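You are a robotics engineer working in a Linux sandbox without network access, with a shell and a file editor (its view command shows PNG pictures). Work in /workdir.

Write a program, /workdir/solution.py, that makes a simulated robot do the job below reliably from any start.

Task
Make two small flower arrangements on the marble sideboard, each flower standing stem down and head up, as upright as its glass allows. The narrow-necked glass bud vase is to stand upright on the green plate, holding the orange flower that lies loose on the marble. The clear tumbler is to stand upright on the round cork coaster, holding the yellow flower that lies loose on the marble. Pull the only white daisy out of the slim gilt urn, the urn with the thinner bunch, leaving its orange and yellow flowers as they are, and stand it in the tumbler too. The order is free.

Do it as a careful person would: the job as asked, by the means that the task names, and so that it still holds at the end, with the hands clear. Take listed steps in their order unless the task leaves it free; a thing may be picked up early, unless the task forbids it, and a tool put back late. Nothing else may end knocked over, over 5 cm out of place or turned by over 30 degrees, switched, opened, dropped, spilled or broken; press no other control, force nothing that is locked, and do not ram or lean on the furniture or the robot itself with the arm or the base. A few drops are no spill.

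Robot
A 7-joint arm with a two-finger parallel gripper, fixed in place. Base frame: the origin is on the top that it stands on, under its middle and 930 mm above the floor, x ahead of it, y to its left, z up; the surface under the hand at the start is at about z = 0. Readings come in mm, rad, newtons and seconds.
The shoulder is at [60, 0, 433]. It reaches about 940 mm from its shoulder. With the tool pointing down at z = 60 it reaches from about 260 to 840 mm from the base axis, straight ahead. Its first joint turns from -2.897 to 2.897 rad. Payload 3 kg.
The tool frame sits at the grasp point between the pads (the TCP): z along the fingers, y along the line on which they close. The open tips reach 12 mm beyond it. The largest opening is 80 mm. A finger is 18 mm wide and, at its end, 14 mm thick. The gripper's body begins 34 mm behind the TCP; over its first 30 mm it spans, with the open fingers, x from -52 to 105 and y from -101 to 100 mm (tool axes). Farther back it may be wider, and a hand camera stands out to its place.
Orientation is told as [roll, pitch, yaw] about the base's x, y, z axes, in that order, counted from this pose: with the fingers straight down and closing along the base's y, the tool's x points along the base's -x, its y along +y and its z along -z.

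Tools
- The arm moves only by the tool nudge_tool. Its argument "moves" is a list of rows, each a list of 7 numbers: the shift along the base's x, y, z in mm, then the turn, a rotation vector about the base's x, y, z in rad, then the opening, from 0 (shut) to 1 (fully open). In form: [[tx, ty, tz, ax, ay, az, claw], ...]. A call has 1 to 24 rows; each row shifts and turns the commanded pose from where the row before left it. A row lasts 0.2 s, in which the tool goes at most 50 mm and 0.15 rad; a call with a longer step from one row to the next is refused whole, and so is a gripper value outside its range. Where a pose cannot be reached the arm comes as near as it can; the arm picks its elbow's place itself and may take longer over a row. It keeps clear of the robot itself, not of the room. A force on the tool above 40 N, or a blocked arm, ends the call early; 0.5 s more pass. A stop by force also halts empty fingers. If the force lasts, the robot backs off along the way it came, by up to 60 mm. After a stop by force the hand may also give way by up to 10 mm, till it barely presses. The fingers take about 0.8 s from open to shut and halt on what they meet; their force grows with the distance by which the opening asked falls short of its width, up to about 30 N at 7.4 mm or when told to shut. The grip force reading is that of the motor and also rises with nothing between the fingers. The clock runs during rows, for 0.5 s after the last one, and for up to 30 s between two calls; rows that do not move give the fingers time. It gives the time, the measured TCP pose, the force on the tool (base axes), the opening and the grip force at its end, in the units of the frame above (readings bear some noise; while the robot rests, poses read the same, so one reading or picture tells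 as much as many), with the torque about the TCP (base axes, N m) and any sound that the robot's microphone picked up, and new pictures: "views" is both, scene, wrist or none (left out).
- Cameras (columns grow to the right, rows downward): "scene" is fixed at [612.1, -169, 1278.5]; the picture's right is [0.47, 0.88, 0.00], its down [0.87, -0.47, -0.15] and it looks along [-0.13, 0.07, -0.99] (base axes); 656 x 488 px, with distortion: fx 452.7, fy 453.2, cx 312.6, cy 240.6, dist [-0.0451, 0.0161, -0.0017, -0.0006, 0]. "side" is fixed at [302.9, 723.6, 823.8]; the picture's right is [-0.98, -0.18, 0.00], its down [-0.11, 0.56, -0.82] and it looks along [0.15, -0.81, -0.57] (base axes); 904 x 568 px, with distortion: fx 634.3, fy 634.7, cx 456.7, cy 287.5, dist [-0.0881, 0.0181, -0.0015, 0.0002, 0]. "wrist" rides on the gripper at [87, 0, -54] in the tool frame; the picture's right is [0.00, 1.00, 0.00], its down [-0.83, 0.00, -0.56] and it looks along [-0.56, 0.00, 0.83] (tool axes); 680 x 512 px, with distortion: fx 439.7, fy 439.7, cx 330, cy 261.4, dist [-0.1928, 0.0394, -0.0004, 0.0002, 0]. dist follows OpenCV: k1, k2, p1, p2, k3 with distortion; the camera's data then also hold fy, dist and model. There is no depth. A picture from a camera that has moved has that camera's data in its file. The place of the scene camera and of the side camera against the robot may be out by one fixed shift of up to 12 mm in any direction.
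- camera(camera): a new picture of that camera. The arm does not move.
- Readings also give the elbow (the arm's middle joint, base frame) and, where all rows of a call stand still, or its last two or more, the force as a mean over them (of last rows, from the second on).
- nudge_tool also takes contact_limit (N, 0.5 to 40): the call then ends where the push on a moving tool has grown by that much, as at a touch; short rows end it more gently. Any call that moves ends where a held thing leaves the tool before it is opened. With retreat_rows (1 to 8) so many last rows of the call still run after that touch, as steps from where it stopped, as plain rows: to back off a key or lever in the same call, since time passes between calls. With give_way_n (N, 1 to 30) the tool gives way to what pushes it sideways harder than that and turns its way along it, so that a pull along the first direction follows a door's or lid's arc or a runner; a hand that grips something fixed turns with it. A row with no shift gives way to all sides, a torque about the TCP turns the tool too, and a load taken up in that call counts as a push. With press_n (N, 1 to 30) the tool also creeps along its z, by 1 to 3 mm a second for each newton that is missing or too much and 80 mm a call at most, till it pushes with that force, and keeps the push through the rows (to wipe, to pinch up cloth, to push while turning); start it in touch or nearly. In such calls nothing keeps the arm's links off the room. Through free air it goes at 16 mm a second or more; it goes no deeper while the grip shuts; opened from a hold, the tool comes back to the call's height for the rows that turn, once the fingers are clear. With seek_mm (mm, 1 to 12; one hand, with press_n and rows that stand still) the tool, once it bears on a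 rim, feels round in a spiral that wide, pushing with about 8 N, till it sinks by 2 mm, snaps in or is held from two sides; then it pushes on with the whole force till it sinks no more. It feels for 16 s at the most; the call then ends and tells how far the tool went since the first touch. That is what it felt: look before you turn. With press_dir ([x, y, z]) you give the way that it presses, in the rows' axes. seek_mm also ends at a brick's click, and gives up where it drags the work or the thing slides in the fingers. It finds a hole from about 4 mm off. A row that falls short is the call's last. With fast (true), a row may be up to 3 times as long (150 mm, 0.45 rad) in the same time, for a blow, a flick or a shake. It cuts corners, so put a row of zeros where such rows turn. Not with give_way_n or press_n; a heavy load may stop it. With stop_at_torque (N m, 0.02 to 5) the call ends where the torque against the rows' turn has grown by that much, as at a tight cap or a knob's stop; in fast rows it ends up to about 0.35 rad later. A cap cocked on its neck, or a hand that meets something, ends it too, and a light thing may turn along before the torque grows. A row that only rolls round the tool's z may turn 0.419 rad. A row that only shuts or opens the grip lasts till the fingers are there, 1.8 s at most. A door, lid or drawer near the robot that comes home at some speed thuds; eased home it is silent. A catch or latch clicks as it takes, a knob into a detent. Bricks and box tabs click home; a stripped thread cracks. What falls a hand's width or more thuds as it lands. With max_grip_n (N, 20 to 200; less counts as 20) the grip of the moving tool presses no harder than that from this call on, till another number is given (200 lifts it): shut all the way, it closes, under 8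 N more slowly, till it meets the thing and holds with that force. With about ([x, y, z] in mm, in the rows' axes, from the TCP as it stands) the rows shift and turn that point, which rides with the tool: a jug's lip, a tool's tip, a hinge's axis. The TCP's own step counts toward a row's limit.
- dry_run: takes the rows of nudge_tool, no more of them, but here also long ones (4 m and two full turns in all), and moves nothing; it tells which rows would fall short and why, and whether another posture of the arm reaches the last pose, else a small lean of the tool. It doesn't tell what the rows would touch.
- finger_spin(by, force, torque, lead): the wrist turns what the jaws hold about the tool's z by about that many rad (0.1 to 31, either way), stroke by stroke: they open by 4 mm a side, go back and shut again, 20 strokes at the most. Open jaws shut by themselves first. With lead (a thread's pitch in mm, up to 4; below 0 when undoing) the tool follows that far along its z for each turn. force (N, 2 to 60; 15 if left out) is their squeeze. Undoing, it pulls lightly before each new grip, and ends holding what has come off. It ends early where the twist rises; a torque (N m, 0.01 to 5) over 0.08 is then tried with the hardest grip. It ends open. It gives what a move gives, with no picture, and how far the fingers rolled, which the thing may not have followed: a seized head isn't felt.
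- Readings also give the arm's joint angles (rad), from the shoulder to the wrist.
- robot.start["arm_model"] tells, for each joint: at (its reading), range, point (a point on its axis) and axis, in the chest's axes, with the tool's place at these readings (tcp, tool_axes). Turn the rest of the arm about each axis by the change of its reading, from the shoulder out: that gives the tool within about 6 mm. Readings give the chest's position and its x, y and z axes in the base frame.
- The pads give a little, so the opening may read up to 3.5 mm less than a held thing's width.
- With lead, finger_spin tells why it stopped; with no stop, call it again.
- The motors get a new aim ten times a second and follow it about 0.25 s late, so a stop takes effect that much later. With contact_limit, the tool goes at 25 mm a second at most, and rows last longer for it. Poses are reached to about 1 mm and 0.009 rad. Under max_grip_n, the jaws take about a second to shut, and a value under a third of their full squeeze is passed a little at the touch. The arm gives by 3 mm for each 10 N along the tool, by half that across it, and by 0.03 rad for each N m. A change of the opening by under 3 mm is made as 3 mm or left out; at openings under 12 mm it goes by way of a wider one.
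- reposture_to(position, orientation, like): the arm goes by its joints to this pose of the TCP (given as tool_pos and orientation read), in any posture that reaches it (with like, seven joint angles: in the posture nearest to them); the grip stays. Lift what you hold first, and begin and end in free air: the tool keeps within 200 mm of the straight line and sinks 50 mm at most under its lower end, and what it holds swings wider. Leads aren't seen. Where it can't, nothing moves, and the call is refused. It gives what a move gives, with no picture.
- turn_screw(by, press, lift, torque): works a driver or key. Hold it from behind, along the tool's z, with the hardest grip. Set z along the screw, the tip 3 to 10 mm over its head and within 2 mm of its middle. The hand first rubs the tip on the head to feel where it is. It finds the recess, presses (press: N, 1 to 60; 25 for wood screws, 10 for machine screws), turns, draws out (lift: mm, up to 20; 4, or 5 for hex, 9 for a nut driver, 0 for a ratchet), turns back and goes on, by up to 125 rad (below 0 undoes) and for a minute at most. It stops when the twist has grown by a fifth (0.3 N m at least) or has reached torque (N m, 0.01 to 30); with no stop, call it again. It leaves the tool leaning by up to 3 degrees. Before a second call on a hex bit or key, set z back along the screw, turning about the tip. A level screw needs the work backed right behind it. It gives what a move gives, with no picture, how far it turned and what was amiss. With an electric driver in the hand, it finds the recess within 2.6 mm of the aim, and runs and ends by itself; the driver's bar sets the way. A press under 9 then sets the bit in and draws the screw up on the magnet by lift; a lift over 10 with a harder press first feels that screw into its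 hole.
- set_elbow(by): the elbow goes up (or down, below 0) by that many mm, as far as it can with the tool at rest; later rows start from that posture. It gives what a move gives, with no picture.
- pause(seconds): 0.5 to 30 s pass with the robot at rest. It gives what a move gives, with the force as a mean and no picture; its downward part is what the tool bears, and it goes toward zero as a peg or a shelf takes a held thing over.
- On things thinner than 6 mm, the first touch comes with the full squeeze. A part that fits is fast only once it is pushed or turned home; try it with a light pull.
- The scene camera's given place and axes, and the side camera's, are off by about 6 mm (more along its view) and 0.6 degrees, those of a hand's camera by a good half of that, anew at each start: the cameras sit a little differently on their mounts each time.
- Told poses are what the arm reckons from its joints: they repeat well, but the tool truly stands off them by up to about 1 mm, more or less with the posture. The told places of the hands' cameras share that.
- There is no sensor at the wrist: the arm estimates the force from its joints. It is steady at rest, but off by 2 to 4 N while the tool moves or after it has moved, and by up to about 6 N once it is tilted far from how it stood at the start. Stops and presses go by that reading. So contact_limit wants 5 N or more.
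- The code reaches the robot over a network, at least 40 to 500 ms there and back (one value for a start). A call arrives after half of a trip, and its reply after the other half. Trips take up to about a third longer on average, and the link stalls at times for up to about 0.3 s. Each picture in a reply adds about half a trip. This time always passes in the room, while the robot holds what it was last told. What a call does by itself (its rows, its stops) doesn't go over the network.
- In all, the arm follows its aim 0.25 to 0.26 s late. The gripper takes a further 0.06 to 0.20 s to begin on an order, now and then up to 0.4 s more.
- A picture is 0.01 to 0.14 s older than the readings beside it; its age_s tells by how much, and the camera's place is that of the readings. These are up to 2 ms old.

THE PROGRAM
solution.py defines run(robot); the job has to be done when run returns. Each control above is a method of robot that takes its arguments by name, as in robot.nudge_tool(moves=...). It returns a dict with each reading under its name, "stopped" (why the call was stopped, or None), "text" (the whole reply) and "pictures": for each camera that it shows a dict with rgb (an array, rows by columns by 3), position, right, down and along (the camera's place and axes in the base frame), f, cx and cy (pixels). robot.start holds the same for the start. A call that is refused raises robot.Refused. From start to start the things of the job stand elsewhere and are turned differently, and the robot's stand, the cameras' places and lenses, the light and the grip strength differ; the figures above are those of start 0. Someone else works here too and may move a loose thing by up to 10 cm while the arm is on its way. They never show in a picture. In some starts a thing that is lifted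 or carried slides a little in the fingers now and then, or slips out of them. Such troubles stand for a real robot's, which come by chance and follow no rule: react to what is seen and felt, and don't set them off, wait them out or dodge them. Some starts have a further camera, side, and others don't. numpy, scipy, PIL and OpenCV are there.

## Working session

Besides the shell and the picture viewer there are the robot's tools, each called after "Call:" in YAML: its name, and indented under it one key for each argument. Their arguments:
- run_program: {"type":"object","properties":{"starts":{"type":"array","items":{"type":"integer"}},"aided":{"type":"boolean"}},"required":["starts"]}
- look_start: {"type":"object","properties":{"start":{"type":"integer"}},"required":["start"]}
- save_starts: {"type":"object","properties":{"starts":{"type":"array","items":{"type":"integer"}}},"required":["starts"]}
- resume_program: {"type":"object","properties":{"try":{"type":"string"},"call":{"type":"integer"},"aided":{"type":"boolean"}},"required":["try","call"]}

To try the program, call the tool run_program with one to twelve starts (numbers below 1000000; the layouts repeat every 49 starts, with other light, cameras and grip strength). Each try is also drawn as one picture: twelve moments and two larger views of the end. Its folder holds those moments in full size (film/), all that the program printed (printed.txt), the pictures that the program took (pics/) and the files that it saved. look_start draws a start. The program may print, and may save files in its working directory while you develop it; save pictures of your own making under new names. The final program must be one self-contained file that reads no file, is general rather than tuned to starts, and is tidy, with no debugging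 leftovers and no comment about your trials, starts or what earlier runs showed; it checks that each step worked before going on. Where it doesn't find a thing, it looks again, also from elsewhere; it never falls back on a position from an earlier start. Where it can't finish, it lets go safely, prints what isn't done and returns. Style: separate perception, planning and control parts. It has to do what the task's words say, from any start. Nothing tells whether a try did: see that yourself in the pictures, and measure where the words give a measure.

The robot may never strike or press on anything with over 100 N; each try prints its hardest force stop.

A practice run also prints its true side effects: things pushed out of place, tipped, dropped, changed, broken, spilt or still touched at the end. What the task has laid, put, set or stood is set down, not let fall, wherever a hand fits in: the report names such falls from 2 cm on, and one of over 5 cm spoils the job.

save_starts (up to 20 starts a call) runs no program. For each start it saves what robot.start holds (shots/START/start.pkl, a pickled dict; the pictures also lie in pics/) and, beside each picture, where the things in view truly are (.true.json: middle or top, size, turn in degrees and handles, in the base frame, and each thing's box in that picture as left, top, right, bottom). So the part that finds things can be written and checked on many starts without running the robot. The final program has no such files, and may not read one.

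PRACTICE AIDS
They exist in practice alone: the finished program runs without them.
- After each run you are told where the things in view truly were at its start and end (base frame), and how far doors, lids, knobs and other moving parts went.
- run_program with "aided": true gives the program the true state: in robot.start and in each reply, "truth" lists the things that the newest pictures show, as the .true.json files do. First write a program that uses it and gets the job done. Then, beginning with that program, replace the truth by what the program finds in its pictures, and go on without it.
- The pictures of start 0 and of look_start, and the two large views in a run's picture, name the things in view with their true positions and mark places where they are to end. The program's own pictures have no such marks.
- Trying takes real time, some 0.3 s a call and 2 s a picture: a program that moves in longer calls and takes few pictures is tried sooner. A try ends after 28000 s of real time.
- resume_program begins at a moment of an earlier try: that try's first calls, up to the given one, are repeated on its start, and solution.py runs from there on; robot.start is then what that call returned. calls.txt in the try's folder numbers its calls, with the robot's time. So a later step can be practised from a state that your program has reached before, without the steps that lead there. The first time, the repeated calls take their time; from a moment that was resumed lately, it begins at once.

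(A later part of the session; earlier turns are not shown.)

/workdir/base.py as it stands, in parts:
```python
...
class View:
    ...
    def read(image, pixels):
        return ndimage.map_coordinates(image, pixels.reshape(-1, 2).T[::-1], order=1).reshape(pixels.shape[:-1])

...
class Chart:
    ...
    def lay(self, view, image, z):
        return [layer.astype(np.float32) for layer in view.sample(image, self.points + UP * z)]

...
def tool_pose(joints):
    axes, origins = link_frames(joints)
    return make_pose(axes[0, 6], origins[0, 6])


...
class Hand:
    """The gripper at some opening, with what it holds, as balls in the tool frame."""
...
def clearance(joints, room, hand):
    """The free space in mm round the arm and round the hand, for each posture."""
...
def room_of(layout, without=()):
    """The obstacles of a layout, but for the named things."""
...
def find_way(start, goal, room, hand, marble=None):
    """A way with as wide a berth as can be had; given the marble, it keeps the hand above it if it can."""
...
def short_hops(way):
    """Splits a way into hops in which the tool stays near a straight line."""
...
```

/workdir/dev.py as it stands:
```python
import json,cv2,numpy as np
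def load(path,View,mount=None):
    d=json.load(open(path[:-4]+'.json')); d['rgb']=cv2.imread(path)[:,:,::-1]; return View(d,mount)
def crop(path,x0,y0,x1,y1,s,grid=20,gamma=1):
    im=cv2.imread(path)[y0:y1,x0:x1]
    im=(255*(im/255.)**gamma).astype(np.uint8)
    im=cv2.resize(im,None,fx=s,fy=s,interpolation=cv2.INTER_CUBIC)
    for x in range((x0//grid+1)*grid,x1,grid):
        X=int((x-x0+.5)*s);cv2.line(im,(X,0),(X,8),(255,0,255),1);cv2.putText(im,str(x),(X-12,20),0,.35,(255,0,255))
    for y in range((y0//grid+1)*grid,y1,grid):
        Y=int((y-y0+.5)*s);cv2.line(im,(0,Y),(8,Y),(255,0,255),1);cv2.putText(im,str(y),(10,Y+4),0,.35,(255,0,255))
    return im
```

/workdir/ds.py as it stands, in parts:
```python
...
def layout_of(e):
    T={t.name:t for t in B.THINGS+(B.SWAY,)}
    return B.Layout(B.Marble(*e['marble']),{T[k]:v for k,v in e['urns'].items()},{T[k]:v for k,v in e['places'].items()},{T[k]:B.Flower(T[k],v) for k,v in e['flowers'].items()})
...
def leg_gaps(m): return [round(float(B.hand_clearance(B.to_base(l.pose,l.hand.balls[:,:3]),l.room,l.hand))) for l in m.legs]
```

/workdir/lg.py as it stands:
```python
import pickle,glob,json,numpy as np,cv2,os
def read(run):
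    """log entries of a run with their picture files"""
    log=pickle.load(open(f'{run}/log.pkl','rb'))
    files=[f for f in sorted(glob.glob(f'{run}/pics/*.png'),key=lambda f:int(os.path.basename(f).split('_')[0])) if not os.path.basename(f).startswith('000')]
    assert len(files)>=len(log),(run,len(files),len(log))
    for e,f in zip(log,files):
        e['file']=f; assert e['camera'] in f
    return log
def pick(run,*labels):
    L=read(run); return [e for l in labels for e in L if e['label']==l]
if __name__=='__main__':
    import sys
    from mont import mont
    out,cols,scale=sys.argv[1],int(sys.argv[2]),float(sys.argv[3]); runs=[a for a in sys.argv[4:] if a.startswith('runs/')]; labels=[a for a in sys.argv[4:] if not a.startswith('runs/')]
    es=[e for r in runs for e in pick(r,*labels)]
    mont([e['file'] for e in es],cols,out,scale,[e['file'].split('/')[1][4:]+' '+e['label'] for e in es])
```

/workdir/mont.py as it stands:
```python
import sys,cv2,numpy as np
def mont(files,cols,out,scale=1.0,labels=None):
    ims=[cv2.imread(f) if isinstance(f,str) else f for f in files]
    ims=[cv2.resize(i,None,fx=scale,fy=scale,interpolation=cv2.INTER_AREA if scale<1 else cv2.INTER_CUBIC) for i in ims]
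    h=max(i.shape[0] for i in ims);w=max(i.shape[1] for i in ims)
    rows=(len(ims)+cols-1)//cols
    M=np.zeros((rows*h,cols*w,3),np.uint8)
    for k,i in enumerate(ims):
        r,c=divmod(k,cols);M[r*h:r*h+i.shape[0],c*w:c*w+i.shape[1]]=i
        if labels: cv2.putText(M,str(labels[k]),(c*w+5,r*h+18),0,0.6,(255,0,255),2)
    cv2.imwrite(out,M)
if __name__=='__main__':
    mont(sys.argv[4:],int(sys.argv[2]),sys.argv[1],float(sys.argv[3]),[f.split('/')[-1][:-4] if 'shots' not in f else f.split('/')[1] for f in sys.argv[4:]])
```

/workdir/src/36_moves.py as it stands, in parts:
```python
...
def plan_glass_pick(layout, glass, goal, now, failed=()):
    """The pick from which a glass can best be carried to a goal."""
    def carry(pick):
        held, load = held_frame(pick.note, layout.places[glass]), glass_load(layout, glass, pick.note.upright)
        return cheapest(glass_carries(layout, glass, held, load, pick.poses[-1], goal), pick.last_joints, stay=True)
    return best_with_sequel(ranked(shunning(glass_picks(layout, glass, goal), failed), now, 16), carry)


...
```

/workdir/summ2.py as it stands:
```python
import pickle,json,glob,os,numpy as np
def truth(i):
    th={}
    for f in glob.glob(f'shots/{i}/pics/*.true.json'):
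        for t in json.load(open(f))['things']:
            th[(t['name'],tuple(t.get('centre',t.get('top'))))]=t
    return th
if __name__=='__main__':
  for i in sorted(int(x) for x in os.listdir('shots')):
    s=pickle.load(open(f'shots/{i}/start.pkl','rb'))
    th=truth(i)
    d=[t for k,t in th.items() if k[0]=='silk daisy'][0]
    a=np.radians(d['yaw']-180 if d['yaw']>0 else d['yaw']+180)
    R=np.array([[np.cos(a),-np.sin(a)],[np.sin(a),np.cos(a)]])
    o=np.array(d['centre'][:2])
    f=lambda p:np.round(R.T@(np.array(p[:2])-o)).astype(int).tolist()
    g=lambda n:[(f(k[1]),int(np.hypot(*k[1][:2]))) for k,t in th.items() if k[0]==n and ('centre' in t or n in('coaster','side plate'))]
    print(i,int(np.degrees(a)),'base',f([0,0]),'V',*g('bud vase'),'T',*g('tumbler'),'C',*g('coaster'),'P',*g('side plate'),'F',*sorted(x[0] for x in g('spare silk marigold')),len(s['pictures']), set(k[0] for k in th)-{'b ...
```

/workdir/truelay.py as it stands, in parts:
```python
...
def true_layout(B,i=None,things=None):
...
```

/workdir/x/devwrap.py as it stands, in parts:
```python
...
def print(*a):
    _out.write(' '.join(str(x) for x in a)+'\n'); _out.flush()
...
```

```bash
cd /workdir && cat > t70.py <<'E'
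import lg,numpy as np,json,glob
import base as B
np.set_printoptions(precision=2,suppress=True,linewidth=200)
L=lg.read('runs/063_start151')
for e in L[3:10]:
    print(e['label'],e['t'],e['pose'][:3,3],e['joints'],e['urns'],e['file'])
E
python3 t70.py; cat ds.py; cat src/36_moves.py | sed -n 1,200p
```

```text
3 surveys<search 14.5 [315.6 -53.9 721.6] [-1.52 -0.99  0.27  2.11  0.9   2.23  0.55] {} runs/063_start151/pics/011_wrist.png
4 look<locate 30.2 [ 791.7 -145.2  245.6] [-0.45  0.72  0.33  1.63 -0.93  0.58 -1.87] {'slim urn': array([ 168.47, -266.71,    0.  ]), 'full urn': array([1104.27, -153.07,    0.  ])} runs/063_start151/pics/019_wrist.png
5 look<locate 33.7 [833.    7.8 257.2] [-0.45  0.88  0.62  1.44 -0.87  0.76 -2.95] {'slim urn': array([ 168.47, -266.71,    0.  ]), 'full urn': array([1104.27, -153.07,    0.  ])} runs/063_start151/pics/022_wrist.png
6 look<locate 41.2 [815.9 -45.4 261.3] [-0.55  0.95  0.71  1.29 -0.6   1.04 -0.31] {'slim urn': array([ 168.47, -266.71,    0.  ]), 'full urn': array([1104.27, -153.07,    0.  ])} runs/063_start151/pics/027_wrist.png
7 look<locate 46.9 [809.8  40.  233.8] [-0.55  1.11  1.01  1.35 -1.28  1.22  1.72] {'slim urn': array([ 168.47, -266.71,    0.  ]), 'full urn': array([1104.27, -153.07,    0.  ])} runs/063_start151/pics/031_wrist.png
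8 look<locate 70.2 [664.7 -24.4 259.9] [-0.62  0.68  0.61  1.65 -0.07  1.28  0.77] {'slim urn': array([ 168.47, -266.71,    0.  ]), 'full urn': array([1104.27, -153.07,    0.  ])} runs/063_start151/pics/050_wrist.png
9 look<locate 73.3 [ 423.2 -236.1  293.9] [-0.56  0.28 -0.    2.05 -0.03  1.52  0.29] {'slim urn': array([ 168.47, -266.71,    0.  ]), 'full urn': array([1104.27, -153.07,    0.  ])} runs/063_start151/pics/052_wrist.png
import base as B, numpy as np, cv2, glob, pickle, time, lg
from dev import load
from truelay import true_layout
np.set_printoptions(precision=1,suppress=True,linewidth=220)
def shot_view(i,cam='scene'):
    s=pickle.load(open(f'shots/{i}/start.pkl','rb')); v=B.View(s['pictures'][cam]); return v.without(B.robot_outline(np.array(s['joint angles']),80))
def view(e,mount=None):
    v=load(e['file'],B.View,(mount or B.Mount()) if e['camera']=='wrist' else None)
    if 'joints' in e: q=e['joints']
    else:
        P=B.postures(e['pose']); q=P[np.argmin(np.abs(P[:,2])+0.3*np.abs(P[:,4]))]
    return v.without(B.robot_outline(q,e['opening']))
RUNS=['runs/017_start%d'%i for i in range(1,7)]+['runs/016_start1','runs/016_start2']
def num(r): return int(r.split('start')[1])
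SURV=[r for r in sorted(glob.glob('runs/018_start*'),key=num)]+RUNS[:6]
def survey_views(r,mount=None):
    log=lg.read(r); seen={}
    for e in log:
        if e['label'][:5] in('looko','scene') and e['label'] not in seen: seen[e['label']]=e
    return [view(e,mount) for e in seen.values()]
def true_mount(r):
    m=B.Mount(); m.error=pickle.load(open('mounts.pkl','rb'))[r]; m.pose=m.correction(m.error); return m
def show(v,gain=170,gamma=1.0):
    return (255*np.clip(v.rgb*gain/255,0,1)**gamma).astype(np.uint8)[:,:,::-1].copy()
def dots(im,v,pts,col=(255,0,255),s=1,off=(0,0)):
    for p in v.project(np.atleast_2d(pts)): cv2.circle(im,tuple(((p-off+.5)*s).astype(int)),1,col,-1)
def zoom(v,centre,half,size=460,gamma=1.0):
    c=v.project(centre); h=int(half/v.mm_per_pixel(centre)); im=show(v,gamma=gamma); off=c.astype(int)-h
    im=cv2.copyMakeBorder(im,900,900,900,900,0)[off[1]+900:off[1]+900+2*h,off[0]+900:off[0]+900+2*h]; s=size/(2*h)
    return cv2.resize(im,(size,size),interpolation=cv2.INTER_CUBIC),dict(s=s,off=off)
def layout_of(e):
    T={t.name:t for t in B.THINGS+(B.SWAY,)}
    return B.Layout(B.Marble(*e['marble']),{T[k]:v for k,v in e['urns'].items()},{T[k]:v for k,v in e['places'].items()},{T[k]:B.Flower(T[k],v) for k,v in e['flowers'].items()})
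def obs(e):
    o=B.Observer(); o.layout=layout_of(e); o.mount.error=e['mount']; o.mount.pose=o.mount.correction(e['mount']); return o
def leg_gaps(m): return [round(float(B.hand_clearance(B.to_base(l.pose,l.hand.balls[:,:3]),l.room,l.hand))) for l in m.legs]
# =============================================================================
# Planning: where to look from
# =============================================================================

CAMERA_AT, CAMERA_ALONG = np.array([86.7, 0.0, -53.7]), unit([-0.562, 0.0, 0.827])
AROUND = np.radians(np.arange(0, 360, 15))
SIGHT_PAST_FINGERS, SIGHT_PAST_BLOOM = 0.12, 0.39    # how far above the picture's middle to aim


def camera_pose(eye, along, right, raised=SIGHT_PAST_FINGERS):
    """The tool pose that puts the wrist camera at a point, sighting along a direction."""
    axes = tool_axes(along, right) @ tool_axes(turn(CLOSING, raised) @ CAMERA_ALONG, CLOSING).T
    return make_pose(axes, eye - axes @ CAMERA_AT)


def lookout_pose(azimuth):
    """A pose high and close to the robot's own axis, from which it sees as far as it can reach."""
    return camera_pose(heading(azimuth) * 280 + UP * 800, leaning(azimuth, 0.42), heading(azimuth), 0.15)


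def look_options(layout, target, distance, hand, tilts, ignore=(), unlike=(), raised=SIGHT_PAST_FINGERS):
    """Poses from which the wrist camera sees a target with bare marble behind it.

    Sights like those of some earlier views are avoided; things to ignore may be in the way of the sight.
    """
    room, sight_room = room_of(layout), room_of(layout, [*ignore, PLATE, COASTER])
    options = []
    for tilt, tilt_cost in tilts:
        for azimuth in AROUND[::2] if tilt else AROUND[:1]:
            along = leaning(azimuth, tilt)
            eye, ground = target - along * distance, target + along * target[2] / np.cos(tilt)
            if eye @ layout.marble.along < 60:
                continue
            line = np.linspace(eye, ground, 30)
            gap = min(sight_room.distance(line).min(), stand_distance(line).min() + 20)
            cost = tilt_cost + 3 * np.clip(1 - gap / 60, 0, 2) ** 2 + 3 * (not layout.marble.holds(ground, 30))
            cost += sum(8 * max(1 - angle_between(along, target - view.eye) / 0.7, 0) for view in unlike)
            for roll in AROUND[::3]:
                right = turn(along, roll) @ heading(azimuth + np.pi / 2)
                pose = camera_pose(eye, along, right, raised)
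                same_roll = sum(0.5 * (1 + right @ view.pose[:3, 0]) for view in unlike[-2:])
                options.append(Manoeuvre([Leg(pose, room, hand)], cost + same_roll + 0.3 * (1 + pose[2, 2])))
    return options


# =============================================================================
# Planning: moving a glass
# =============================================================================

APPROACH_OPENING = {VASE: 64.0, TUMBLER: 36.0}
SPINS = np.radians([0, 25, -25, 50, -50, 80, -80, 110, -110, 145, -145])
HOOK_DEPTH, HOOK_PULL = 16.0, 22.0      # how far a finger reaches past the tumbler's rim, and then draws it


@dataclass
class Grip:
    """The poses by which the open hand comes to shut on a glass, and the one in which it would hold it upright."""
    poses: list
    opening: float
    upright: np.ndarray
    cost: float
    push: float = 0.0   # what the hand may feel on its way in, in newtons


def pinch(axes, point):
    """The tool pose with some axes that has the middle of its pads at a point."""
    return make_pose(axes, point - axes[:, 2] * PAD_MIDDLE)


def glass_approach(glass, grip):
    """The two poses by which the open hand comes to a grip, and leaves it."""
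    if glass is VASE:
        return shifted(grip, -grip[:3, 2] * 50 + UP * 20), shifted(grip, -grip[:3, 2] * 25)
    return shifted(grip, -grip[:3, 2] * 30 + UP * 40), shifted(grip, UP * 30)


def on_wall(foot, axes, outward):
    """The tool pose, near some axes, that holds the tumbler's wall on one side."""
    axes = turn(np.cross(UP, outward), TUMBLER_TAPER) @ axes
    return pinch(axes, foot + outward * (TUMBLER.radius - 1.6) + UP * (TUMBLER.height - 11))


def plain_grips(glass, foot):
    """Grips on the vase's neck or the tumbler's wall, tilted so that the camera keeps looking down on the rim."""
    for azimuth, tilt in product(AROUND, np.radians([0, 15, 25, 35, 45, 55] + [68, 80] * (glass is VASE))):
        axes = tool_axes(leaning(azimuth, tilt), heading(azimuth - np.pi / 2))
        on_neck = pinch(axes, foot + UP * (glass.height - 20))
        for pose in [on_neck] if glass is VASE else [on_wall(foot, axes, side * axes[:, 1]) for side in (1, -1)]:
            yield Grip([*glass_approach(glass, pose), pose], APPROACH_OPENING[glass], pose, 1.2 * (tilt - 0.2) ** 2)


def hooking_grips(foot):
    """Grips on a far-off tumbler: a finger hooks the near rim and tips the glass into the wide open hand.

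    At the very end of the arm's reach the finger stops short at first, and slides deeper as it draws.
    """
    asides, tilts = np.radians([0, 12, -12, 24, -24]), np.radians([38, 44])
    for aside, tilt, side, short in product(asides, tilts, (1, -1), (0.0, 6.0, 11.0)):
        azimuth = bearing(foot - SHOULDER) + aside
        away, along = heading(azimuth), leaning(azimuth, tilt)
        axes = tool_axes(along, away * side)
        rim = foot + UP * TUMBLER.height - away * (TUMBLER.radius - 3.0)
        hook = make_pose(axes, rim - axes[:, 1] * side * FULL_OPENING / 2 + along * (HOOK_DEPTH - TIP_REACH))
        way_in = [shifted(hook, shift - along * short) for shift in (UP * 60 - away * 25, UP * 35, 0.0)]
        upright = on_wall(foot, tool_axes(-UP, away * side), -away)
        yield Grip([*way_in, shifted(hook, -away * HOOK_PULL)], FULL_OPENING, upright, 4.0 + short / 4, push=8.0)


def glass_picks(layout, glass, goal):
    """Legs: those of a grip, and the glass lifted."""
    foot, contents = layout.places[glass], layout.kinds_in(glass)
    whole_room, room, free_room = room_of(layout), room_of(layout, [glass]), room_of(layout, [glass, *contents])
    lean, options = turn_between(UP, layout.leans.get(glass, UP)), []
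    for grip in [*plain_grips(glass, foot), *(hooking_grips(foot) if glass is TUMBLER and not contents else ())]:
        grip.poses = [turned_about(pose, lean, foot + UP * glass.height) for pose in grip.poses]
        open_hand, full_hand = Hand(grip.opening), Hand(20.0, glass_load(layout, glass, grip.upright), near_top=True)
        at_goal = min(spin_cost(spin) + stretch_cost(greatest_bend(carried(grip.upright, foot, goal, spin)))
                      for spin in SPINS)
        legs = [Leg(pose, room if k else whole_room, open_hand) for k, pose in enumerate(grip.poses)]
        lifted = Leg(shifted(grip.poses[-1], UP * 20), free_room, full_hand)
        options.append(Manoeuvre(legs + [lifted], grip.cost + at_goal / 2, grip))
    return options


def spin_cost(spin):
    return 0.15 * spin ** 2


def carried(pose, foot, place, spin):
    """The tool's pose once the foot of the glass that it holds is at a place, spun about the upright."""
    return shifted(turned_about(pose, about_z(spin), foot), place - foot)


def glass_carries(layout, glass, held, load, pose, goal):
    """Ways to carry a glass upright to a goal, best low and over bare marble; held is its frame in the tool frame.

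    Some first draw it back, from afar or from under a bunch.
    The last four legs: over the goal, set down, and two by which the open hand leaves.
    """
    carrying, setting, leaving = Hand(20.0, load, near_top=True), Hand(20.0), Hand(APPROACH_OPENING[glass])
    aloft = [glass, *layout.kinds_in(glass)]
    room, low_room = room_of(layout, aloft), room_of(layout, [*aloft, PLATE, COASTER])
    clutter = room_of(layout, [*aloft, SUPPORT[glass]])
    axis, foot = (pose @ held)[:3, 2:].T
    upright, across = turned_about(pose, turn_between(axis, UP), foot), unit(np.cross(goal - foot, UP))
    options = []
    for spin in SPINS:
        down = carried(upright, foot, goal, spin)
        far, near = glass_approach(glass, down)
        ending = [Leg(down, room, setting), Leg(near, room, leaving), Leg(far, room, leaving)]
        if not np.isfinite(least_cost(Manoeuvre(ending))):
            continue
        for height, detour, drawn in product((40.0, 80.0, 125.0, 185.0), (0, 70, -70, 140, -140), (0, 50, 170)):
            start, end = at_height(foot - heading(bearing(pose[:3, 2])) * drawn, height), at_height(goal, height)
            middle = (start + end) / 2 + across * detour
            route = [start, (start + middle) / 2, middle, (middle + end) / 2, end]
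            legs = [Leg(carried(upright, foot, place, spin * k / 4), room if drawn and not k else low_room, carrying)
                    for k, place in enumerate(route)]
            cost = spin_cost(spin) + (height - 40) / 25 + (abs(detour) + drawn) / 150
            below = np.linspace([foot, *route[:-1]], route, 4) * [1, 1, 0] + UP * 10
            cost += 5 * (not layout.marble.holds(middle, 60)) + 8 * np.mean(clutter.distance(below) < 45)
            options.append(Manoeuvre([Leg(pose, low_room, setting)] + legs + ending, cost))
    return options


def held_frame(grip, foot):
    """The frame of a glass in that of the tool that holds it."""
    return np.linalg.inv(shifted(grip.upright, -foot))


def plan_glass_pick(layout, glass, goal, now, failed=()):
    """The pick from which a glass can best be carried to a goal."""
    def carry(pick):
        held, load = held_frame(pick.note, layout.places[glass]), glass_load(layout, glass, pick.note.upright)
        return cheapest(glass_carries(layout, glass, held, load, pick.poses[-1], goal), pick.last_joints, stay=True)
    return best_with_sequel(ranked(shunning(glass_picks(layout, glass, goal), failed), now, 16), carry)


# =============================================================================
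# Planning: moving a flower
# =============================================================================

STEM_OPENING = 32.0
OPEN_TIPS = np.array([(x, side * (STEM_OPENING / 2 + 14), TIP_REACH) for x in (-9, 9) for side in (-1, 1)])
DAISY_HOLD_IN_URN = 218.0
HOVER = 4.0     # the height of a stem's tip over a glass's floor while it is moved sideways


@dataclass(frozen=True)
class Seat:
    """How a flower is brought to rest in its glass. Radii count towards the wall that it leans on."""
    tip_radius: float
    lean: float
    way_in: tuple       # the tip's radius above the glass, low in it, and before the last slow stretch


# The straight yellow flower stays up by the tumbler's wall if no gap is left there: it is eased a little beyond it.
# The daisy's bent stem is steady only across the tumbler, with its tip in the floor's far corner and its bend down.
SEATS = {ORANGE: Seat(0.0, 0.0, (0.0, 0.0, 0.0)),
         YELLOW: Seat(33.7, 0.055, (12.0, 20.0, 27.0)),
```

```bash
cd /workdir && cat truelay.py; cat > t70.py <<'E'
import lg,numpy as np,json,glob
from ds import *
np.set_printoptions(precision=2,suppress=True,linewidth=200)
L=lg.read('runs/063_start151')
TL=true_layout(B,4); print({k.name:v for k,v in TL.urns.items()},{k.name:v for k,v in TL.places.items()})
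e=L[7]; lay=layout_of(e); lay.places[B.TUMBLER]=np.array([851.1,-24.1,0])
pick=B.plan_glass_pick(lay,B.TUMBLER,lay.places[B.COASTER]+B.UP*6,e['joints'],[])
print(pick.cost,pick.joints,[p[:3,3] for p in pick.poses],leg_gaps(pick))
hand=B.Hand(36.); room=B.room_of(lay)
way=B.find_way(e['joints'],pick.joints,room,hand,None)
print(len(way))
for q in B.short_hops(way): print(q,B.tool_pose(q)[:3,3],B.tool_pose(q)[:3,2],B.clearance(q[None],room,hand))
E
python3 t70.py
```

```text
from summ2 import truth
import numpy as np
def true_layout(B,i=None,things=None):
    th=list(truth(i).values()) if things is None else things
    d=[t for t in th if t['name']=='silk daisy' and np.hypot(*t['centre'][:2])<450][0]
    a=np.radians(d['yaw']-180 if d['yaw']>0 else d['yaw']+180); a=np.round(a/(np.pi/4))*np.pi/4
    F=B.make_pose(B.turn(B.UP,a),[*d['centre'][:2],0]); tb=lambda p:B.to_base(F,p)
    out=F[:3,1]; L=B.Layout(B.Marble(out,tb([0,392,0])@out))
    L.urns={B.SLIM_URN:tb([38,-28,0]),B.FULL_URN:tb([884,88,0])}
    for t in th:
        for n,k in (('bud vase',B.VASE),('tumbler',B.TUMBLER),('side plate',B.PLATE),('coaster',B.COASTER)):
            if t['name']==n: L.places[k]=B.at_height(t.get('centre',t.get('top')),0)
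    ax=B.unit(F[:3,:3]@[0,224,20])
    L.flowers={B.YELLOW:B.Flower.pointing(B.YELLOW,tb([122,105,2.5]),ax,-B.UP),B.ORANGE:B.Flower.pointing(B.ORANGE,tb([242,105,2.5]),ax,-B.UP)}
    tip=tb([25,-20,184]);L.flowers[B.DAISY]=B.Flower.pointing(B.DAISY,tip,B.unit(F[:3,:3]@[-.013,.01,1]),F[:3,:3]@B.heading(np.radians(142)))
    return L,FTraceback (most recent call last):
  File "/workdir/t70.py", line 5, in <module>
    TL=true_layout(B,4); print({k.name:v for k,v in TL.urns.items()},{k.name:v for k,v in TL.places.items()})
                                                    ^^^^^^^
AttributeError: 'tuple' object has no attribute 'urns'
```

```bash
cd /workdir && python3 -c "
from mont import mont
r='runs/063_start151/pics/'
mont([r+'011_wrist.png',r+'019_wrist.png',r+'022_wrist.png',r+'027_wrist.png',r+'031_wrist.png',r+'050_wrist.png'],3,'m.png',0.7,['3','4','5','6','7','8'])"
```

```text
(no output)
```

View /workdir/m.png

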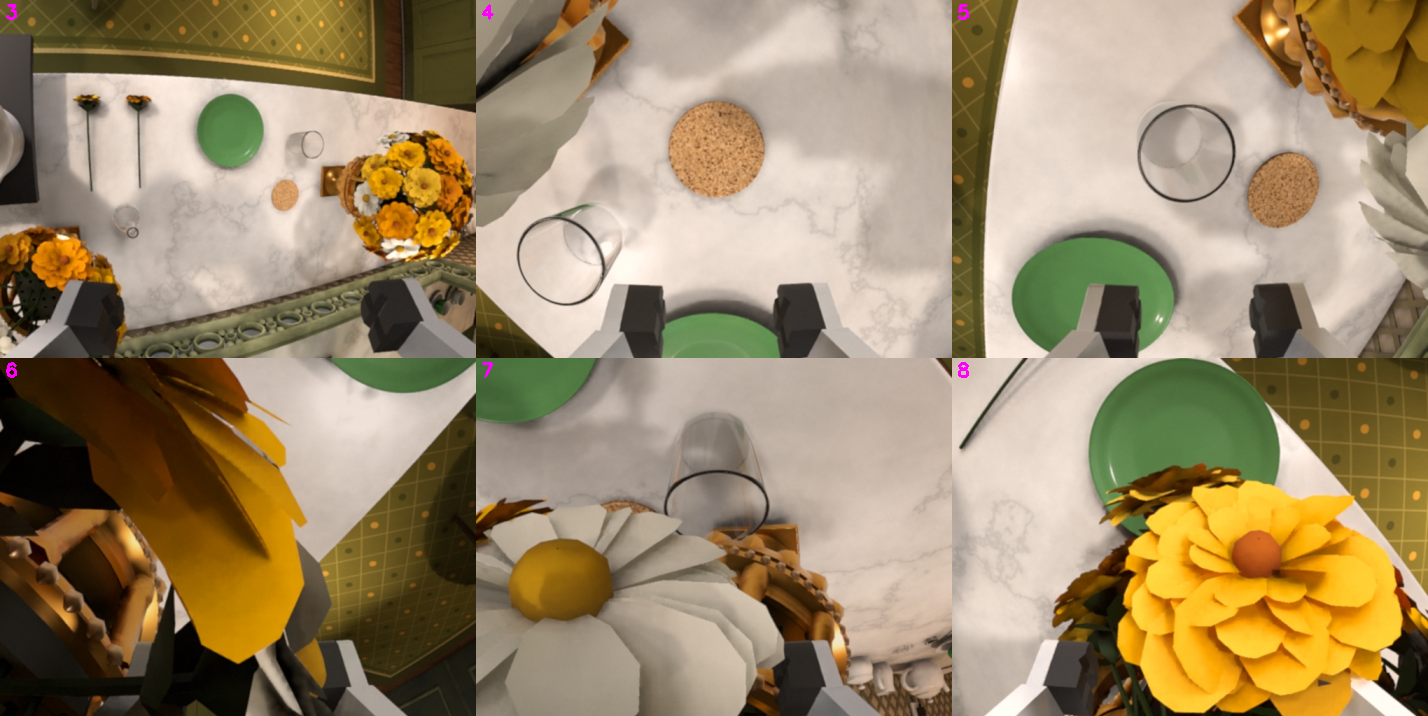

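```bash
cd /workdir && sed -i 's/TL=true_layout(B,4)/TL=true_layout(B,4)[0]/' t70.py && python3 t70.py; cat src/22_rounds.py
```

```text
{'slim urn': array([ 176., -263.,    0.]), 'full urn': array([1022., -147.,    0.])} {'bud vase': array([ 341., -200.,    0.]), 'green plate': array([629.,  14.,   0.]), 'tumbler': array([851., -24.,   0.]), 'cork coaster': array([ 820., -184.,    0.])}
0.7036383056325816 [-0.41  1.06  0.45  1.27 -0.16  0.85  1.49] [array([811.99, -32.64, 152.02]), array([813.73, -24.88, 113.09]), array([813.73, -24.88,  83.09]), array([813.73, -24.88, 103.09])] [46, 61, 67, 44]
3
[-0.47  1.03  0.67  1.3  -0.59  0.92  1.43] [818.51   4.07 200.74] [ 0.09  0.09 -0.99] (array([53.15]), array([76.95]))
[-0.41  1.06  0.45  1.27 -0.16  0.85  1.49] [811.99 -32.64 152.02] [ 0.06  0.26 -0.96] (array([49.9]), array([46.12]))
# =============================================================================
# Perception: the marble, the urns and the round things
# =============================================================================

class Chart:
    """A level grid of points, on which pictures are laid out as seen from straight above."""

    def __init__(self, corner, along, lengths, pitch):
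        first, second = (np.arange(0, length + pitch, pitch) for length in lengths)
        self.points = at_height(corner, 0) + first[:, None, None] * along + second[None, :, None] * np.cross(UP, along)
        self.pitch = pitch

    @classmethod
    def around(cls, middle, reach, pitch):
        return cls(np.asarray(middle) - reach, heading(0), (2 * reach, 2 * reach), pitch)

    @classmethod
    def over(cls, marble, pitch, margin=0.0):
        """The marble ahead of the robot, as far as the arm reaches."""
        side = marble.outward @ np.cross(UP, marble.along)
        edge = marble.back - margin if side > 0 else marble.front + margin
        corner = marble.outward * edge + marble.along * (60 - margin)
        return cls(corner, marble.along, (WORK_LENGTH + 2 * margin, MARBLE_DEPTH + 2 * margin), pitch)

    def lay(self, view, image, z):
        return [layer.astype(np.float32) for layer in view.sample(image, self.points + UP * z)]

    def ring(self, inner, outer):
        reach = int(outer / self.pitch) + 1
        radii = np.hypot(*np.mgrid[-reach:reach + 1, -reach:reach + 1])
        kernel = ramp(radii - inner / self.pitch, -0.5, 0.5) * ramp(outer / self.pitch - radii, -0.5, 0.5)
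        return (kernel / kernel.sum()).astype(np.float32)

    @staticmethod
    def gather(layer, kernel):
        """The mean of a layer's open part under a kernel, and the share that is open."""
        values, seen = layer
        total, share = filtered(values * seen, kernel), filtered(seen, kernel)
        return total / np.maximum(share, 0.05), share

    def peak(self, score):
        index = np.unravel_index(np.argmax(score), score.shape)
        return self.points[index], float(score[index])


def find_marble(views):
    """The marble, from its front edge: the straight border, near the robot, between a pale strip and the floor."""
    chart, votes = Chart((-100, -900, 0), heading(0), (1100, 1800), 7.0), 0
    for view in views:
        floor = 1 - np.maximum.reduce([view.marble, view.glaze, view.petal])
        values, seen = chart.lay(view, view.marble - floor, 0)
        votes = votes + values * seen
    votes, points = np.clip(votes, -1, 1).ravel(), chart.points.reshape(-1, 3)
    step, origin = 2.0, 800
    edges = origin + np.arange(int(MARBLE_DEPTH / 2 / step))
    best, marble = 1500.0, None
    for angle in np.radians(np.arange(0.1, 360, 0.4)):
        below = np.cumsum(np.bincount(np.round(points @ heading(angle) / step).astype(int) + origin, votes, 2 * origin))
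        contrast = sum(weight * (2 * below[edges] - below[edges - band] - below[edges + band])
                       for band, weight in ((200, 0.25), (12, 4.0)))
        if contrast.max() > best:
            best, marble = contrast.max(), Marble(heading(angle), (np.argmax(contrast) + 0.5) * step)
    return marble


def find_urn(views, marble, urn, others=()):
    """The place, apart from other urns, at which an urn's rings best match the petals and gilt in some pictures."""
    chart, score = Chart.over(marble, 4.0, 200.0), 0
    for inner, outer, z, weight in urn.looks:
        means, shares = zip(*(chart.gather(chart.lay(view, view.petal, z), chart.ring(inner, outer)) for view in views))
        trust = np.array(shares) * np.array([view.trust for view in views])[:, None, None]
        score = score + weight * (trust * (np.array(means) - 0.3)).sum(axis=0) / (trust.sum(axis=0) + 0.1)
    allowed = marble.holds(chart.points, 100)
    for other in others:
        allowed &= np.linalg.norm(chart.points - other, axis=-1) > 330
    place, strength = chart.peak(score * allowed)
    return place if strength > 0.45 else None


@dataclass
class Circle:
    centre: np.ndarray
    radius: float
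    share: float    # of its outline that was seen


def circle_matches(view, thing, chart, z):
    """How much each point of a chart looks like the centre of a thing's upper edge at height z."""
    radius = thing.radius
    if thing in SUPPORT:
        blur = float(np.median(view.mm_per_pixel(chart.points[::8, ::8] + UP * z)))
        half = max(1.6, 0.8 * blur, 0.6 * chart.pitch)
        layer = chart.lay(view, ramp(view.dark_lines(RIM_WIDTH / blur), 0.04, 0.4), z)
        on, share = chart.gather(layer, chart.ring(radius - half, radius + half))
        beside = [chart.gather(layer, chart.ring(radius + low * half, radius + high * half))[0]
                  for low, high in ((-4, -2), (2, 4))]
        return (on - 0.5 * sum(beside)) * ramp(share, 0.2, 0.6)
    layer = chart.lay(view, view.glaze if thing is PLATE else view.cork, z)
    inside, share = chart.gather(layer, chart.ring(0.75 * radius, radius))
    return (inside - chart.gather(layer, chart.ring(radius, 1.25 * radius))[0]) * ramp(share, 0.2, 0.6)


def sharpest(responses, offsets):
    """For each row of responses, the offset of the greatest one, between samples."""
    index = np.clip(responses.argmax(axis=1), 1, responses.shape[1] - 2)
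    before, top, after = (responses[np.arange(len(index)), index + k] for k in (-1, 0, 1))
    nudge = np.clip(0.5 * (before - after) / np.minimum(before - 2 * top + after, -1e-9), -1, 1)
    return offsets[index] + nudge * (offsets[1] - offsets[0])


def trace_circle(view, thing, centre):
    """Fits a circle to a thing's edge, found along spokes from about its centre."""
    spokes, radius = circle_points(np.zeros(3), 1.0, 72), thing.radius
    blur = float(view.mm_per_pixel(centre))
    side = max(RIM_WIDTH * 0.6, 2.2 * blur)
    for reach in (2.0 + 2.0 * blur + 0.02 * radius, 1.0 + 1.2 * blur):
        offsets = np.linspace(-reach, reach, 25)
        image = view.light if thing in SUPPORT else view.glaze if thing is PLATE else view.cork
        image = blurred(image, max(0.6, 0.7 / blur))
        (inner, seen_in), (middle, _), (outer, seen_out) = (
            view.sample(image, centre + spokes[:, None] * (radius + offsets + shift)[:, None])
            for shift in (-side, 0, side))
        if thing in SUPPORT:
            found = sharpest((inner + outer) / 2 - middle, offsets)
            beside = np.minimum(inner, outer)
            clear = ((middle < 0.88 * beside) & (beside > 0.3)).any(axis=1)
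        else:
            found = sharpest(ndimage.gaussian_filter1d(-np.gradient(middle, axis=1), 1.5), offsets)
            clear = (inner - outer).max(axis=1) > 0.45
        clear &= (seen_in * seen_out).min(axis=1) > 0.99
        terms, good = np.column_stack([spokes[:, :2], np.ones(len(spokes))]), clear
        for limit in (2.5, 1.5, 1.0):
            if good.sum() < 18:
                return None
            change = np.linalg.lstsq(terms[good], found[good], rcond=None)[0]
            good = clear & (np.abs(terms @ change - found) < limit * (0.3 + 0.5 * blur + 0.008 * radius))
        centre, radius = centre + [*change[:2], 0], radius + change[2]
    return Circle(centre, radius, good.mean())


def find_circle(view, thing, layout, near=None, reach=20.0):
    """A thing's upper edge in a picture, within reach of a place or else anywhere on the marble."""
    pitch = min(thing.radius / 8, 4.0) if thing not in SUPPORT else 1.0 if near is not None else 1.6
    chart = Chart.over(layout.marble, pitch) if near is None else Chart.around(near, reach + 1.4 * thing.radius, pitch)
    allowed = layout.marble.holds(chart.points, 25)
    if near is not None:
        allowed &= np.linalg.norm(chart.points[..., :2] - near[:2], axis=-1) < reach
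    z = thing.height + (near[2] if near is not None else 0.0)
    score = circle_matches(view, thing, chart, z) * allowed
    for _ in range(3):
        place, strength = chart.peak(score)
        if strength < 0.15:
            break
        ground = min(layout.surface(place), PLATE.floor) if thing in SUPPORT else 0.0
        circle = trace_circle(view, thing, view.on_level(at_height(place, z), ground + thing.height))
        if circle and abs(circle.radius - thing.radius) < 0.07 * thing.radius + 0.5 and circle.share > 0.45:
            return circle
        score[np.linalg.norm(chart.points - place, axis=-1) < thing.radius] = 0
    return None


class LeanSearch:
    """Finds the tumbler where it rests aslant on the edge of the plate, by shaking many guesses round some places.

    A guess is x and y of the rim's middle, and x and y of the axis times the tumbler's height.
    """

    SPOKES = circle_points(np.zeros(3), 1.0, 36)
    LEAST_LEAN, LEAST_MATCH = 0.14, 0.35

    def __init__(self, views, layout, places):
        self.views, self.layout, self.places = views, layout, np.array(places)
        self.scales = [float(view.mm_per_pixel(self.places + UP * TUMBLER.height).mean()) for view in views]
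        self.lines = [ramp(view.dark_lines(RIM_WIDTH / scale), 0.04, 0.7) for view, scale in zip(views, self.scales)]

    def rest(self, guesses):
        """The axes of some guesses, and their rims once their feet touch what is below."""
        axes = unit(np.insert(guesses[:, 2:], 2, TUMBLER.height, axis=1))
        across = unit(np.cross(axes, heading(0)))
        spokes = self.SPOKES @ np.stack([across, np.cross(axes, across), axes], axis=1)
        middles = np.insert(guesses[:, :2], 2, 0.0, axis=1)[:, None]
        feet = middles - axes[:, None] * TUMBLER.height + spokes * FOOT_RADIUS
        rise = (self.layout.surface(feet) - feet[..., 2]).max(axis=1)[:, None, None] * UP
        return axes, middles + spokes * TUMBLER.radius + rise

    def matches(self, guesses, blur):
        """How well the rims of guesses match each picture, blurred by so many mm."""
        rims, found = self.rest(guesses)[1], []
        for view, scale, lines in zip(self.views, self.scales, self.lines):
            dark, seen = view.sample(blurred(lines, blur / scale), rims)
            found.append((dark * seen).sum(axis=1) / np.maximum(seen.sum(axis=1), len(self.SPOKES) / 2))
        return np.array(found)

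    def best(self, needed):
        """The middle of the rim and the axis; none unless the rim shows in so many pictures, and clearly aslant."""
        random = np.random.default_rng(3)
        guesses = np.vstack([random.normal([x, y, 0, 0], [15, 15, 23, 23], (3000, 4)) for x, y, _ in self.places])
        for blur in (4.0, 3.0, 2.0, 1.5, 1.0, 0.7, 0.5):
            kept = guesses[np.argsort(-self.matches(guesses, blur).sum(axis=0))[:40]]
            shake = random.normal(size=(25, *kept.shape)) * random.random((25, 1, 1)) * [blur, blur, 12, 12]
            guesses = np.vstack([kept, *(kept + shake)])
        best = guesses[np.argmax(self.matches(guesses, 0.5).sum(axis=0))][None]
        (axis,), (rim,) = self.rest(best)
        if (self.matches(best, 0.5) > self.LEAST_MATCH).sum() < needed or angle_between(axis, UP) < self.LEAST_LEAN:
            return None
        return rim.mean(axis=0), axis
```

```bash
cd /workdir && cat > t71.py <<'E'
import lg,numpy as np,json,glob,pickle,os
from ds import *
rows=[]
for r in sorted(glob.glob('runs/0[3-6]*_start*')):
    if not os.path.exists(r+'/log.pkl'): continue
    try: i=int(r.split('start')[1].split('_')[0])
    except: continue
    L=pickle.load(open(r+'/log.pkl','rb'))
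    es=[e for e in L if len(e.get('urns',{}))==2]
    if not es or 'surveys' not in L[1]['label']: continue
    TL,F=true_layout(B,i%49)
    e=es[0]
    d=[F[:3,:3].T@(e['urns'][k.name]-TL.urns[k]) for k in (B.SLIM_URN,B.FULL_URN)]
    n=sum('surveys' in x['label'] for x in L[:L.index(e) if False else [id(x) for x in L].index(id(e))])
    rows.append((r,i%49,n,d[0][:2],d[1][:2],TL.urns[B.FULL_URN][:2]))
D=np.array([np.r_[r[3],r[4]] for r in rows]); print(len(rows),D.mean(0),D.std(0))
for r in sorted(rows,key=lambda r:-max(np.hypot(*r[4]),np.hypot(*r[3])))[:25]: print(*r)
pickle.dump(rows,open('urnrows.pkl','wb'))
E
python3 t71.py; sed -n 1,216p src/20_camera.py
```

```text
146 [ -5.9  -2.9 -11.8   1.3] [ 3.6  3.4 10.1  5.2]
runs/063_start151 4 3 [-7.5 -3.7] [82.3 -6.1] [1022. -147.]
runs/034_start22 22 3 [-13.5  -1.6] [-31.7  -0.2] [1072. -147.]
runs/063_start154 7 3 [-13.2  -4.4] [-29.3  -9.4] [ 690.3 -897.9]
runs/054_start131 33 3 [-13.4  -4.9] [-30.8  -1.2] [1022. -147.]
runs/037_start36 36 3 [-9.5  1.3] [-27.2   7.8] [ 690.3 -897.9]
runs/040_start44 44 3 [-9.5 -4.7] [-27.3   1.8] [ 690.3 -897.9]
runs/035_start2 2 3 [-4.  -2.6] [-25.4  -8.7] [ 725.3 -861.9]
runs/047_start2 2 3 [-4.  -2.6] [-25.4  -8.7] [ 725.3 -861.9]
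runs/063_start148 1 3 [-11.5   0.5] [-25.8   5.9] [1122. -147.]
runs/042_start112 14 3 [-5.5  5.3] [-23.2  11.8] [ 690.3 -897.9]
runs/037_start32 32 3 [-7.2 -0.8] [-25.    1.7] [ 690.3 -826.9]
runs/040_start14 14 3 [-5.5  1.3] [-19.2  11.8] [ 690.3 -897.9]
runs/054_start132 34 3 [-11.5   0.3] [-17.8  13.8] [1022. -147.]
runs/037_start33 33 3 [-11.5  -1.7] [-21.7   3.7] [1022. -147.]
runs/047_start6 6 3 [-9.1 -1.4] [-18.5  -9.8] [1122.  -97.]
runs/031_start14 14 3 [-5.5  1.3] [-19.2   7.8] [ 690.3 -897.9]
runs/036_start14 14 3 [-5.5  1.3] [-19.2   7.8] [ 690.3 -897.9]
runs/039_start14 14 3 [-5.5  1.3] [-19.2   7.8] [ 690.3 -897.9]
runs/052_start14 14 3 [-5.5  1.3] [-19.2   7.8] [ 690.3 -897.9]
runs/054_start139 41 3 [-5.5  3.3] [-15.2  13.8] [ 690.3 -897.9]
runs/053_start127 29 3 [-11.3   1.4] [-20.2   2.1] [ 690.3 -897.9]
runs/063_start150 3 3 [-7.5 -3.7] [-17.8   9.8] [1022. -147.]
runs/042_start113 15 3 [-9.5 -6.7] [-19.3  -4.2] [ 690.3 -897.9]
runs/060_start144 46 3 [-9.5  1.3] [-19.2   3.8] [ 690.3 -897.9]
runs/053_start124 26 3 [-4.7 -0.9] [-18.5  -6.4] [ 725.3 -861.9]
# =============================================================================
# Perception: pictures
# =============================================================================

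def ramp(value, low, high):
    """0 at low, 1 at high, straight between."""
    return np.clip((value - low) / (high - low), 0, 1)


def within(value, low, high, edge):
    return ramp(value, low - edge, low) * ramp(value, high + edge, high)


def blurred(image, sigma):
    return cv2.GaussianBlur(image, (0, 0), sigma)


def filtered(image, kernel):
    return cv2.filter2D(image, -1, kernel, borderType=cv2.BORDER_CONSTANT)


def white_balanced(rgb):
    """A picture scaled so that the marble, or whatever else is pale, is neutral and of brightness 1."""
    pixels = rgb[::4, ::4].reshape(-1, 3) + np.float32(1)
    high, low = pixels.max(axis=1), pixels.min(axis=1)
    pale = pixels[(low > 0.66 * high) & (high > 90) & (high < 250)]
    if len(pale) < 50:
        return (rgb + np.float32(1)) / np.float32(170)
    white = np.median(pale / pale.mean(axis=1, keepdims=True), axis=0) * np.median(pale)
    return np.minimum((rgb + 1.0) / white, 256 / white.max()).astype(np.float32)


@dataclass
class Sightings:
    """The wrist camera's sights of an unmoved circle's centre: told poses, and rays in the camera's frame."""
    height: float
    poses: list = field(default_factory=list)
    rays: list = field(default_factory=list)

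    def hits(self, correction):
        """Where the rays meet the circle's level, and one over the noise of each."""
        poses = np.array(self.poses) @ correction
        rays = np.einsum('nij,nj->ni', poses[:, :3, :3], self.rays)
        lengths = (self.height - poses[:, 2, 3]) / rays[:, 2]
        return poses[:, :2, 3] + rays[:, :2] * lengths[:, None], -rays[:, 2] / (0.4 + lengths / 700)


class Mount:
    """How the wrist camera truly sits against its told place, learned from circles seen from several sides."""

    SPREAD = np.array([3.0] * 3 + [0.005] * 3)

    def __init__(self):
        self.error, self.pose, self.series = np.zeros(6), np.eye(4), []

    @staticmethod
    def correction(error):
        return make_pose(Rotation.from_rotvec(error[3:]).as_matrix(), error[:3])

    def misses(self, error):
        """By how many times their noise the rays of each series miss their common centre."""
        misses = [error / self.SPREAD]
        for sightings in self.series:
            hits, weights = sightings.hits(self.correction(error))
            misses.append(((hits - np.average(hits, 0, weights ** 2)) * weights[:, None]).ravel())
        return np.concatenate(misses)

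    def leeway(self, *sightings):
        """How far apart some series of sights of an unmoved thing may place it."""
        settled = sum(len(known.rays) - 1 for known in self.series) > 7
        return (3.5 if settled else 6.5) * sum(1 / sights.hits(self.pose)[1].max() for sights in sightings)

    def adjust(self):
        self.error = optimize.least_squares(self.misses, self.error, x_scale=self.SPREAD, loss='soft_l1').x
        self.pose = self.correction(self.error)


class View:
    """A picture with its camera, and maps of how well each pixel matches a material."""

    def __init__(self, picture, mount=None):
        self.rgb = white_balanced(np.asarray(picture['rgb'])[:, :, :3])
        axes = Rotation.from_matrix(np.column_stack([picture['right'], picture['down'], picture['along']]))
        self.told, self.mount = make_pose(axes.as_matrix(), picture['position']), mount
        self.trust = 0.25 if mount is None else 1.0     # a fixed camera's place is known only roughly
        self.focal = np.array([picture['f'], picture.get('fy', picture['f'])], float)
        self.middle = np.array([picture['cx'], picture['cy']], float)
        self.dist = np.array(picture.get('dist', np.zeros(5)), float)
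        self.size = np.array(self.rgb.shape[1::-1])
        self.widest = np.abs(self.undistort(np.array([[0, 0], [0, 1], [1, 0], [1, 1]]) * self.size)).max(axis=0) * 1.05
        self.open = np.pad(np.ones(self.size[::-1] - 4, np.float32), 2)

    @property
    def pose(self):
        return self.told if self.mount is None else self.told @ self.mount.pose

    @property
    def eye(self):
        return self.pose[:3, 3]

    def distort(self, flat):
        k1, k2, p1, p2, k3 = self.dist
        x, y = flat[..., 0], flat[..., 1]
        r2 = x * x + y * y
        gain = 1 + r2 * (k1 + r2 * (k2 + r2 * k3))
        return np.stack([x * gain + 2 * p1 * x * y + p2 * (r2 + 2 * x * x),
                         y * gain + 2 * p2 * x * y + p1 * (r2 + 2 * y * y)], axis=-1)

    def undistort(self, pixels):
        target = (np.asarray(pixels, float) - self.middle) / self.focal
        flat = target.copy()
        for _ in range(20):
            flat = np.clip(flat + target - self.distort(flat), -1.6, 1.6)
        return flat

    def pixels(self, flat):
        return self.distort(flat) * self.focal + self.middle

    def project(self, points):
        """Pixels (column, row) of points; those out of sight fall just outside the picture."""
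        local = to_local(self.pose, points)
        flat = np.clip(local[..., :2] / np.maximum(local[..., 2:], 1e-3), -self.widest, self.widest)
        return self.pixels(flat)

    def rays(self, pixels):
        flat = self.undistort(pixels)
        return unit(np.concatenate([flat, np.ones_like(flat[..., :1])], axis=-1)) @ self.pose[:3, :3].T

    def on_level(self, point, z):
        """Where the sight of a point meets the level plane at height z."""
        return self.eye + (point - self.eye) * (z - self.eye[2]) / (point[2] - self.eye[2])

    def mm_per_pixel(self, points):
        return np.linalg.norm(points - self.eye, axis=-1) / self.focal[0]

    def hull(self, points):
        return cv2.convexHull(self.project(points).astype(np.int32))

    def without(self, bodies):
        """The same view, with the pixels hidden on which some convex bodies (sets of points) appear."""
        view = copy.copy(self)
        view.open = self.open.copy()
        for points in bodies:
            ahead = points[to_local(self.pose, points)[:, 2] > 15]
            if len(ahead) > len(points) / 2:
                cv2.fillConvexPoly(view.open, self.hull(ahead), 0.0)
        return view

    @staticmethod
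    def read(image, pixels):
        return ndimage.map_coordinates(image, pixels.reshape(-1, 2).T[::-1], order=1).reshape(pixels.shape[:-1])

    def sample(self, image, points):
        """A map's values at points, and how far each point is in open sight."""
        pixels = self.project(points)
        return self.read(image, pixels), self.read(self.open, pixels)

    @cached_property
    def hsv(self):
        return cv2.split(cv2.cvtColor(blurred(self.rgb, 0.7), cv2.COLOR_RGB2HSV))

    @cached_property
    def light(self):
        return self.rgb.mean(axis=2)

    @cached_property
    def marble(self):
        _, saturation, value = self.hsv
        return ramp(saturation, 0.16, 0.09) * ramp(value, 0.3, 0.5)

    @cached_property
    def glaze(self):
        hue, saturation, value = self.hsv
        return within(hue, 100, 140, 20) * ramp(saturation, 0.05, 0.36) * ramp(value, 0.12, 0.25)

    @cached_property
    def cork(self):
        hue, saturation, value = self.hsv
        tinted = ramp(saturation, 0.05, 0.36) * ramp(saturation, 0.72, 0.6)
        return within(hue, 22, 42, 10) * tinted * ramp(value, 0.25, 0.45)

    @cached_property
    def petal(self):
        hue, saturation, value = self.hsv
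        return within(hue, 15, 47, 4) * ramp(saturation, 0.62, 0.78) * ramp(value, 0.1, 0.25)

    @cached_property
    def discs(self):
        """The middles of daisies, yellow spots amid white: column, row and radius in pixels."""
        hue, saturation, value = self.hsv
        yellow = (hue > 30) & (hue < 60) & (saturation > 0.66) & (value > 0.15)
        _, _, stats, middles = cv2.connectedComponentsWithStats(yellow.astype(np.uint8))
        white, found = ramp(saturation, 0.3, 0.2) * ramp(value, 0.15, 0.3), []
        for (_, _, width, height, area), middle in zip(stats[1:], middles[1:]):
            radius = max(width, height) / 2
            if area > 12 and area > 1.2 * radius ** 2:
                around = np.sort(self.read(white, middle + circle_points(np.zeros(3), 1.45 * radius + 1.5, 16)[:, :2]))
                if around[2:].mean() > 0.85:
                    found.append((*middle, radius))
        return np.array(found).reshape(-1, 3)

    def dark_lines(self, width):
        """How much darker than their surroundings the lines up to so many pixels wide are, as a share."""
        size = 2 * int(width / 2 + 2) + 1
        light, disc = blurred(self.light, 0.6), cv2.getStructuringElement(cv2.MORPH_ELLIPSE, (size, size))
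        return 1 - light / cv2.morphologyEx(light, cv2.MORPH_CLOSE, disc)

    def stems(self, scale):
        """Stems seen at so many mm per pixel: from near they are green, from afar just thin and dark."""
        hue, saturation, value = self.hsv
        green = within(hue, 62, 104, 8) * ramp(saturation, 0.25, 0.45) * ramp(value, 0.6, 0.42)
        warm = ramp(hue, 58, 48) * ramp(saturation, 0.25, 0.4)
        thin = ramp(self.dark_lines(3 * STEM_RADIUS / scale), 0.15, 0.6) * (1 - warm)
        return np.maximum(green, thin).astype(np.float32)
```

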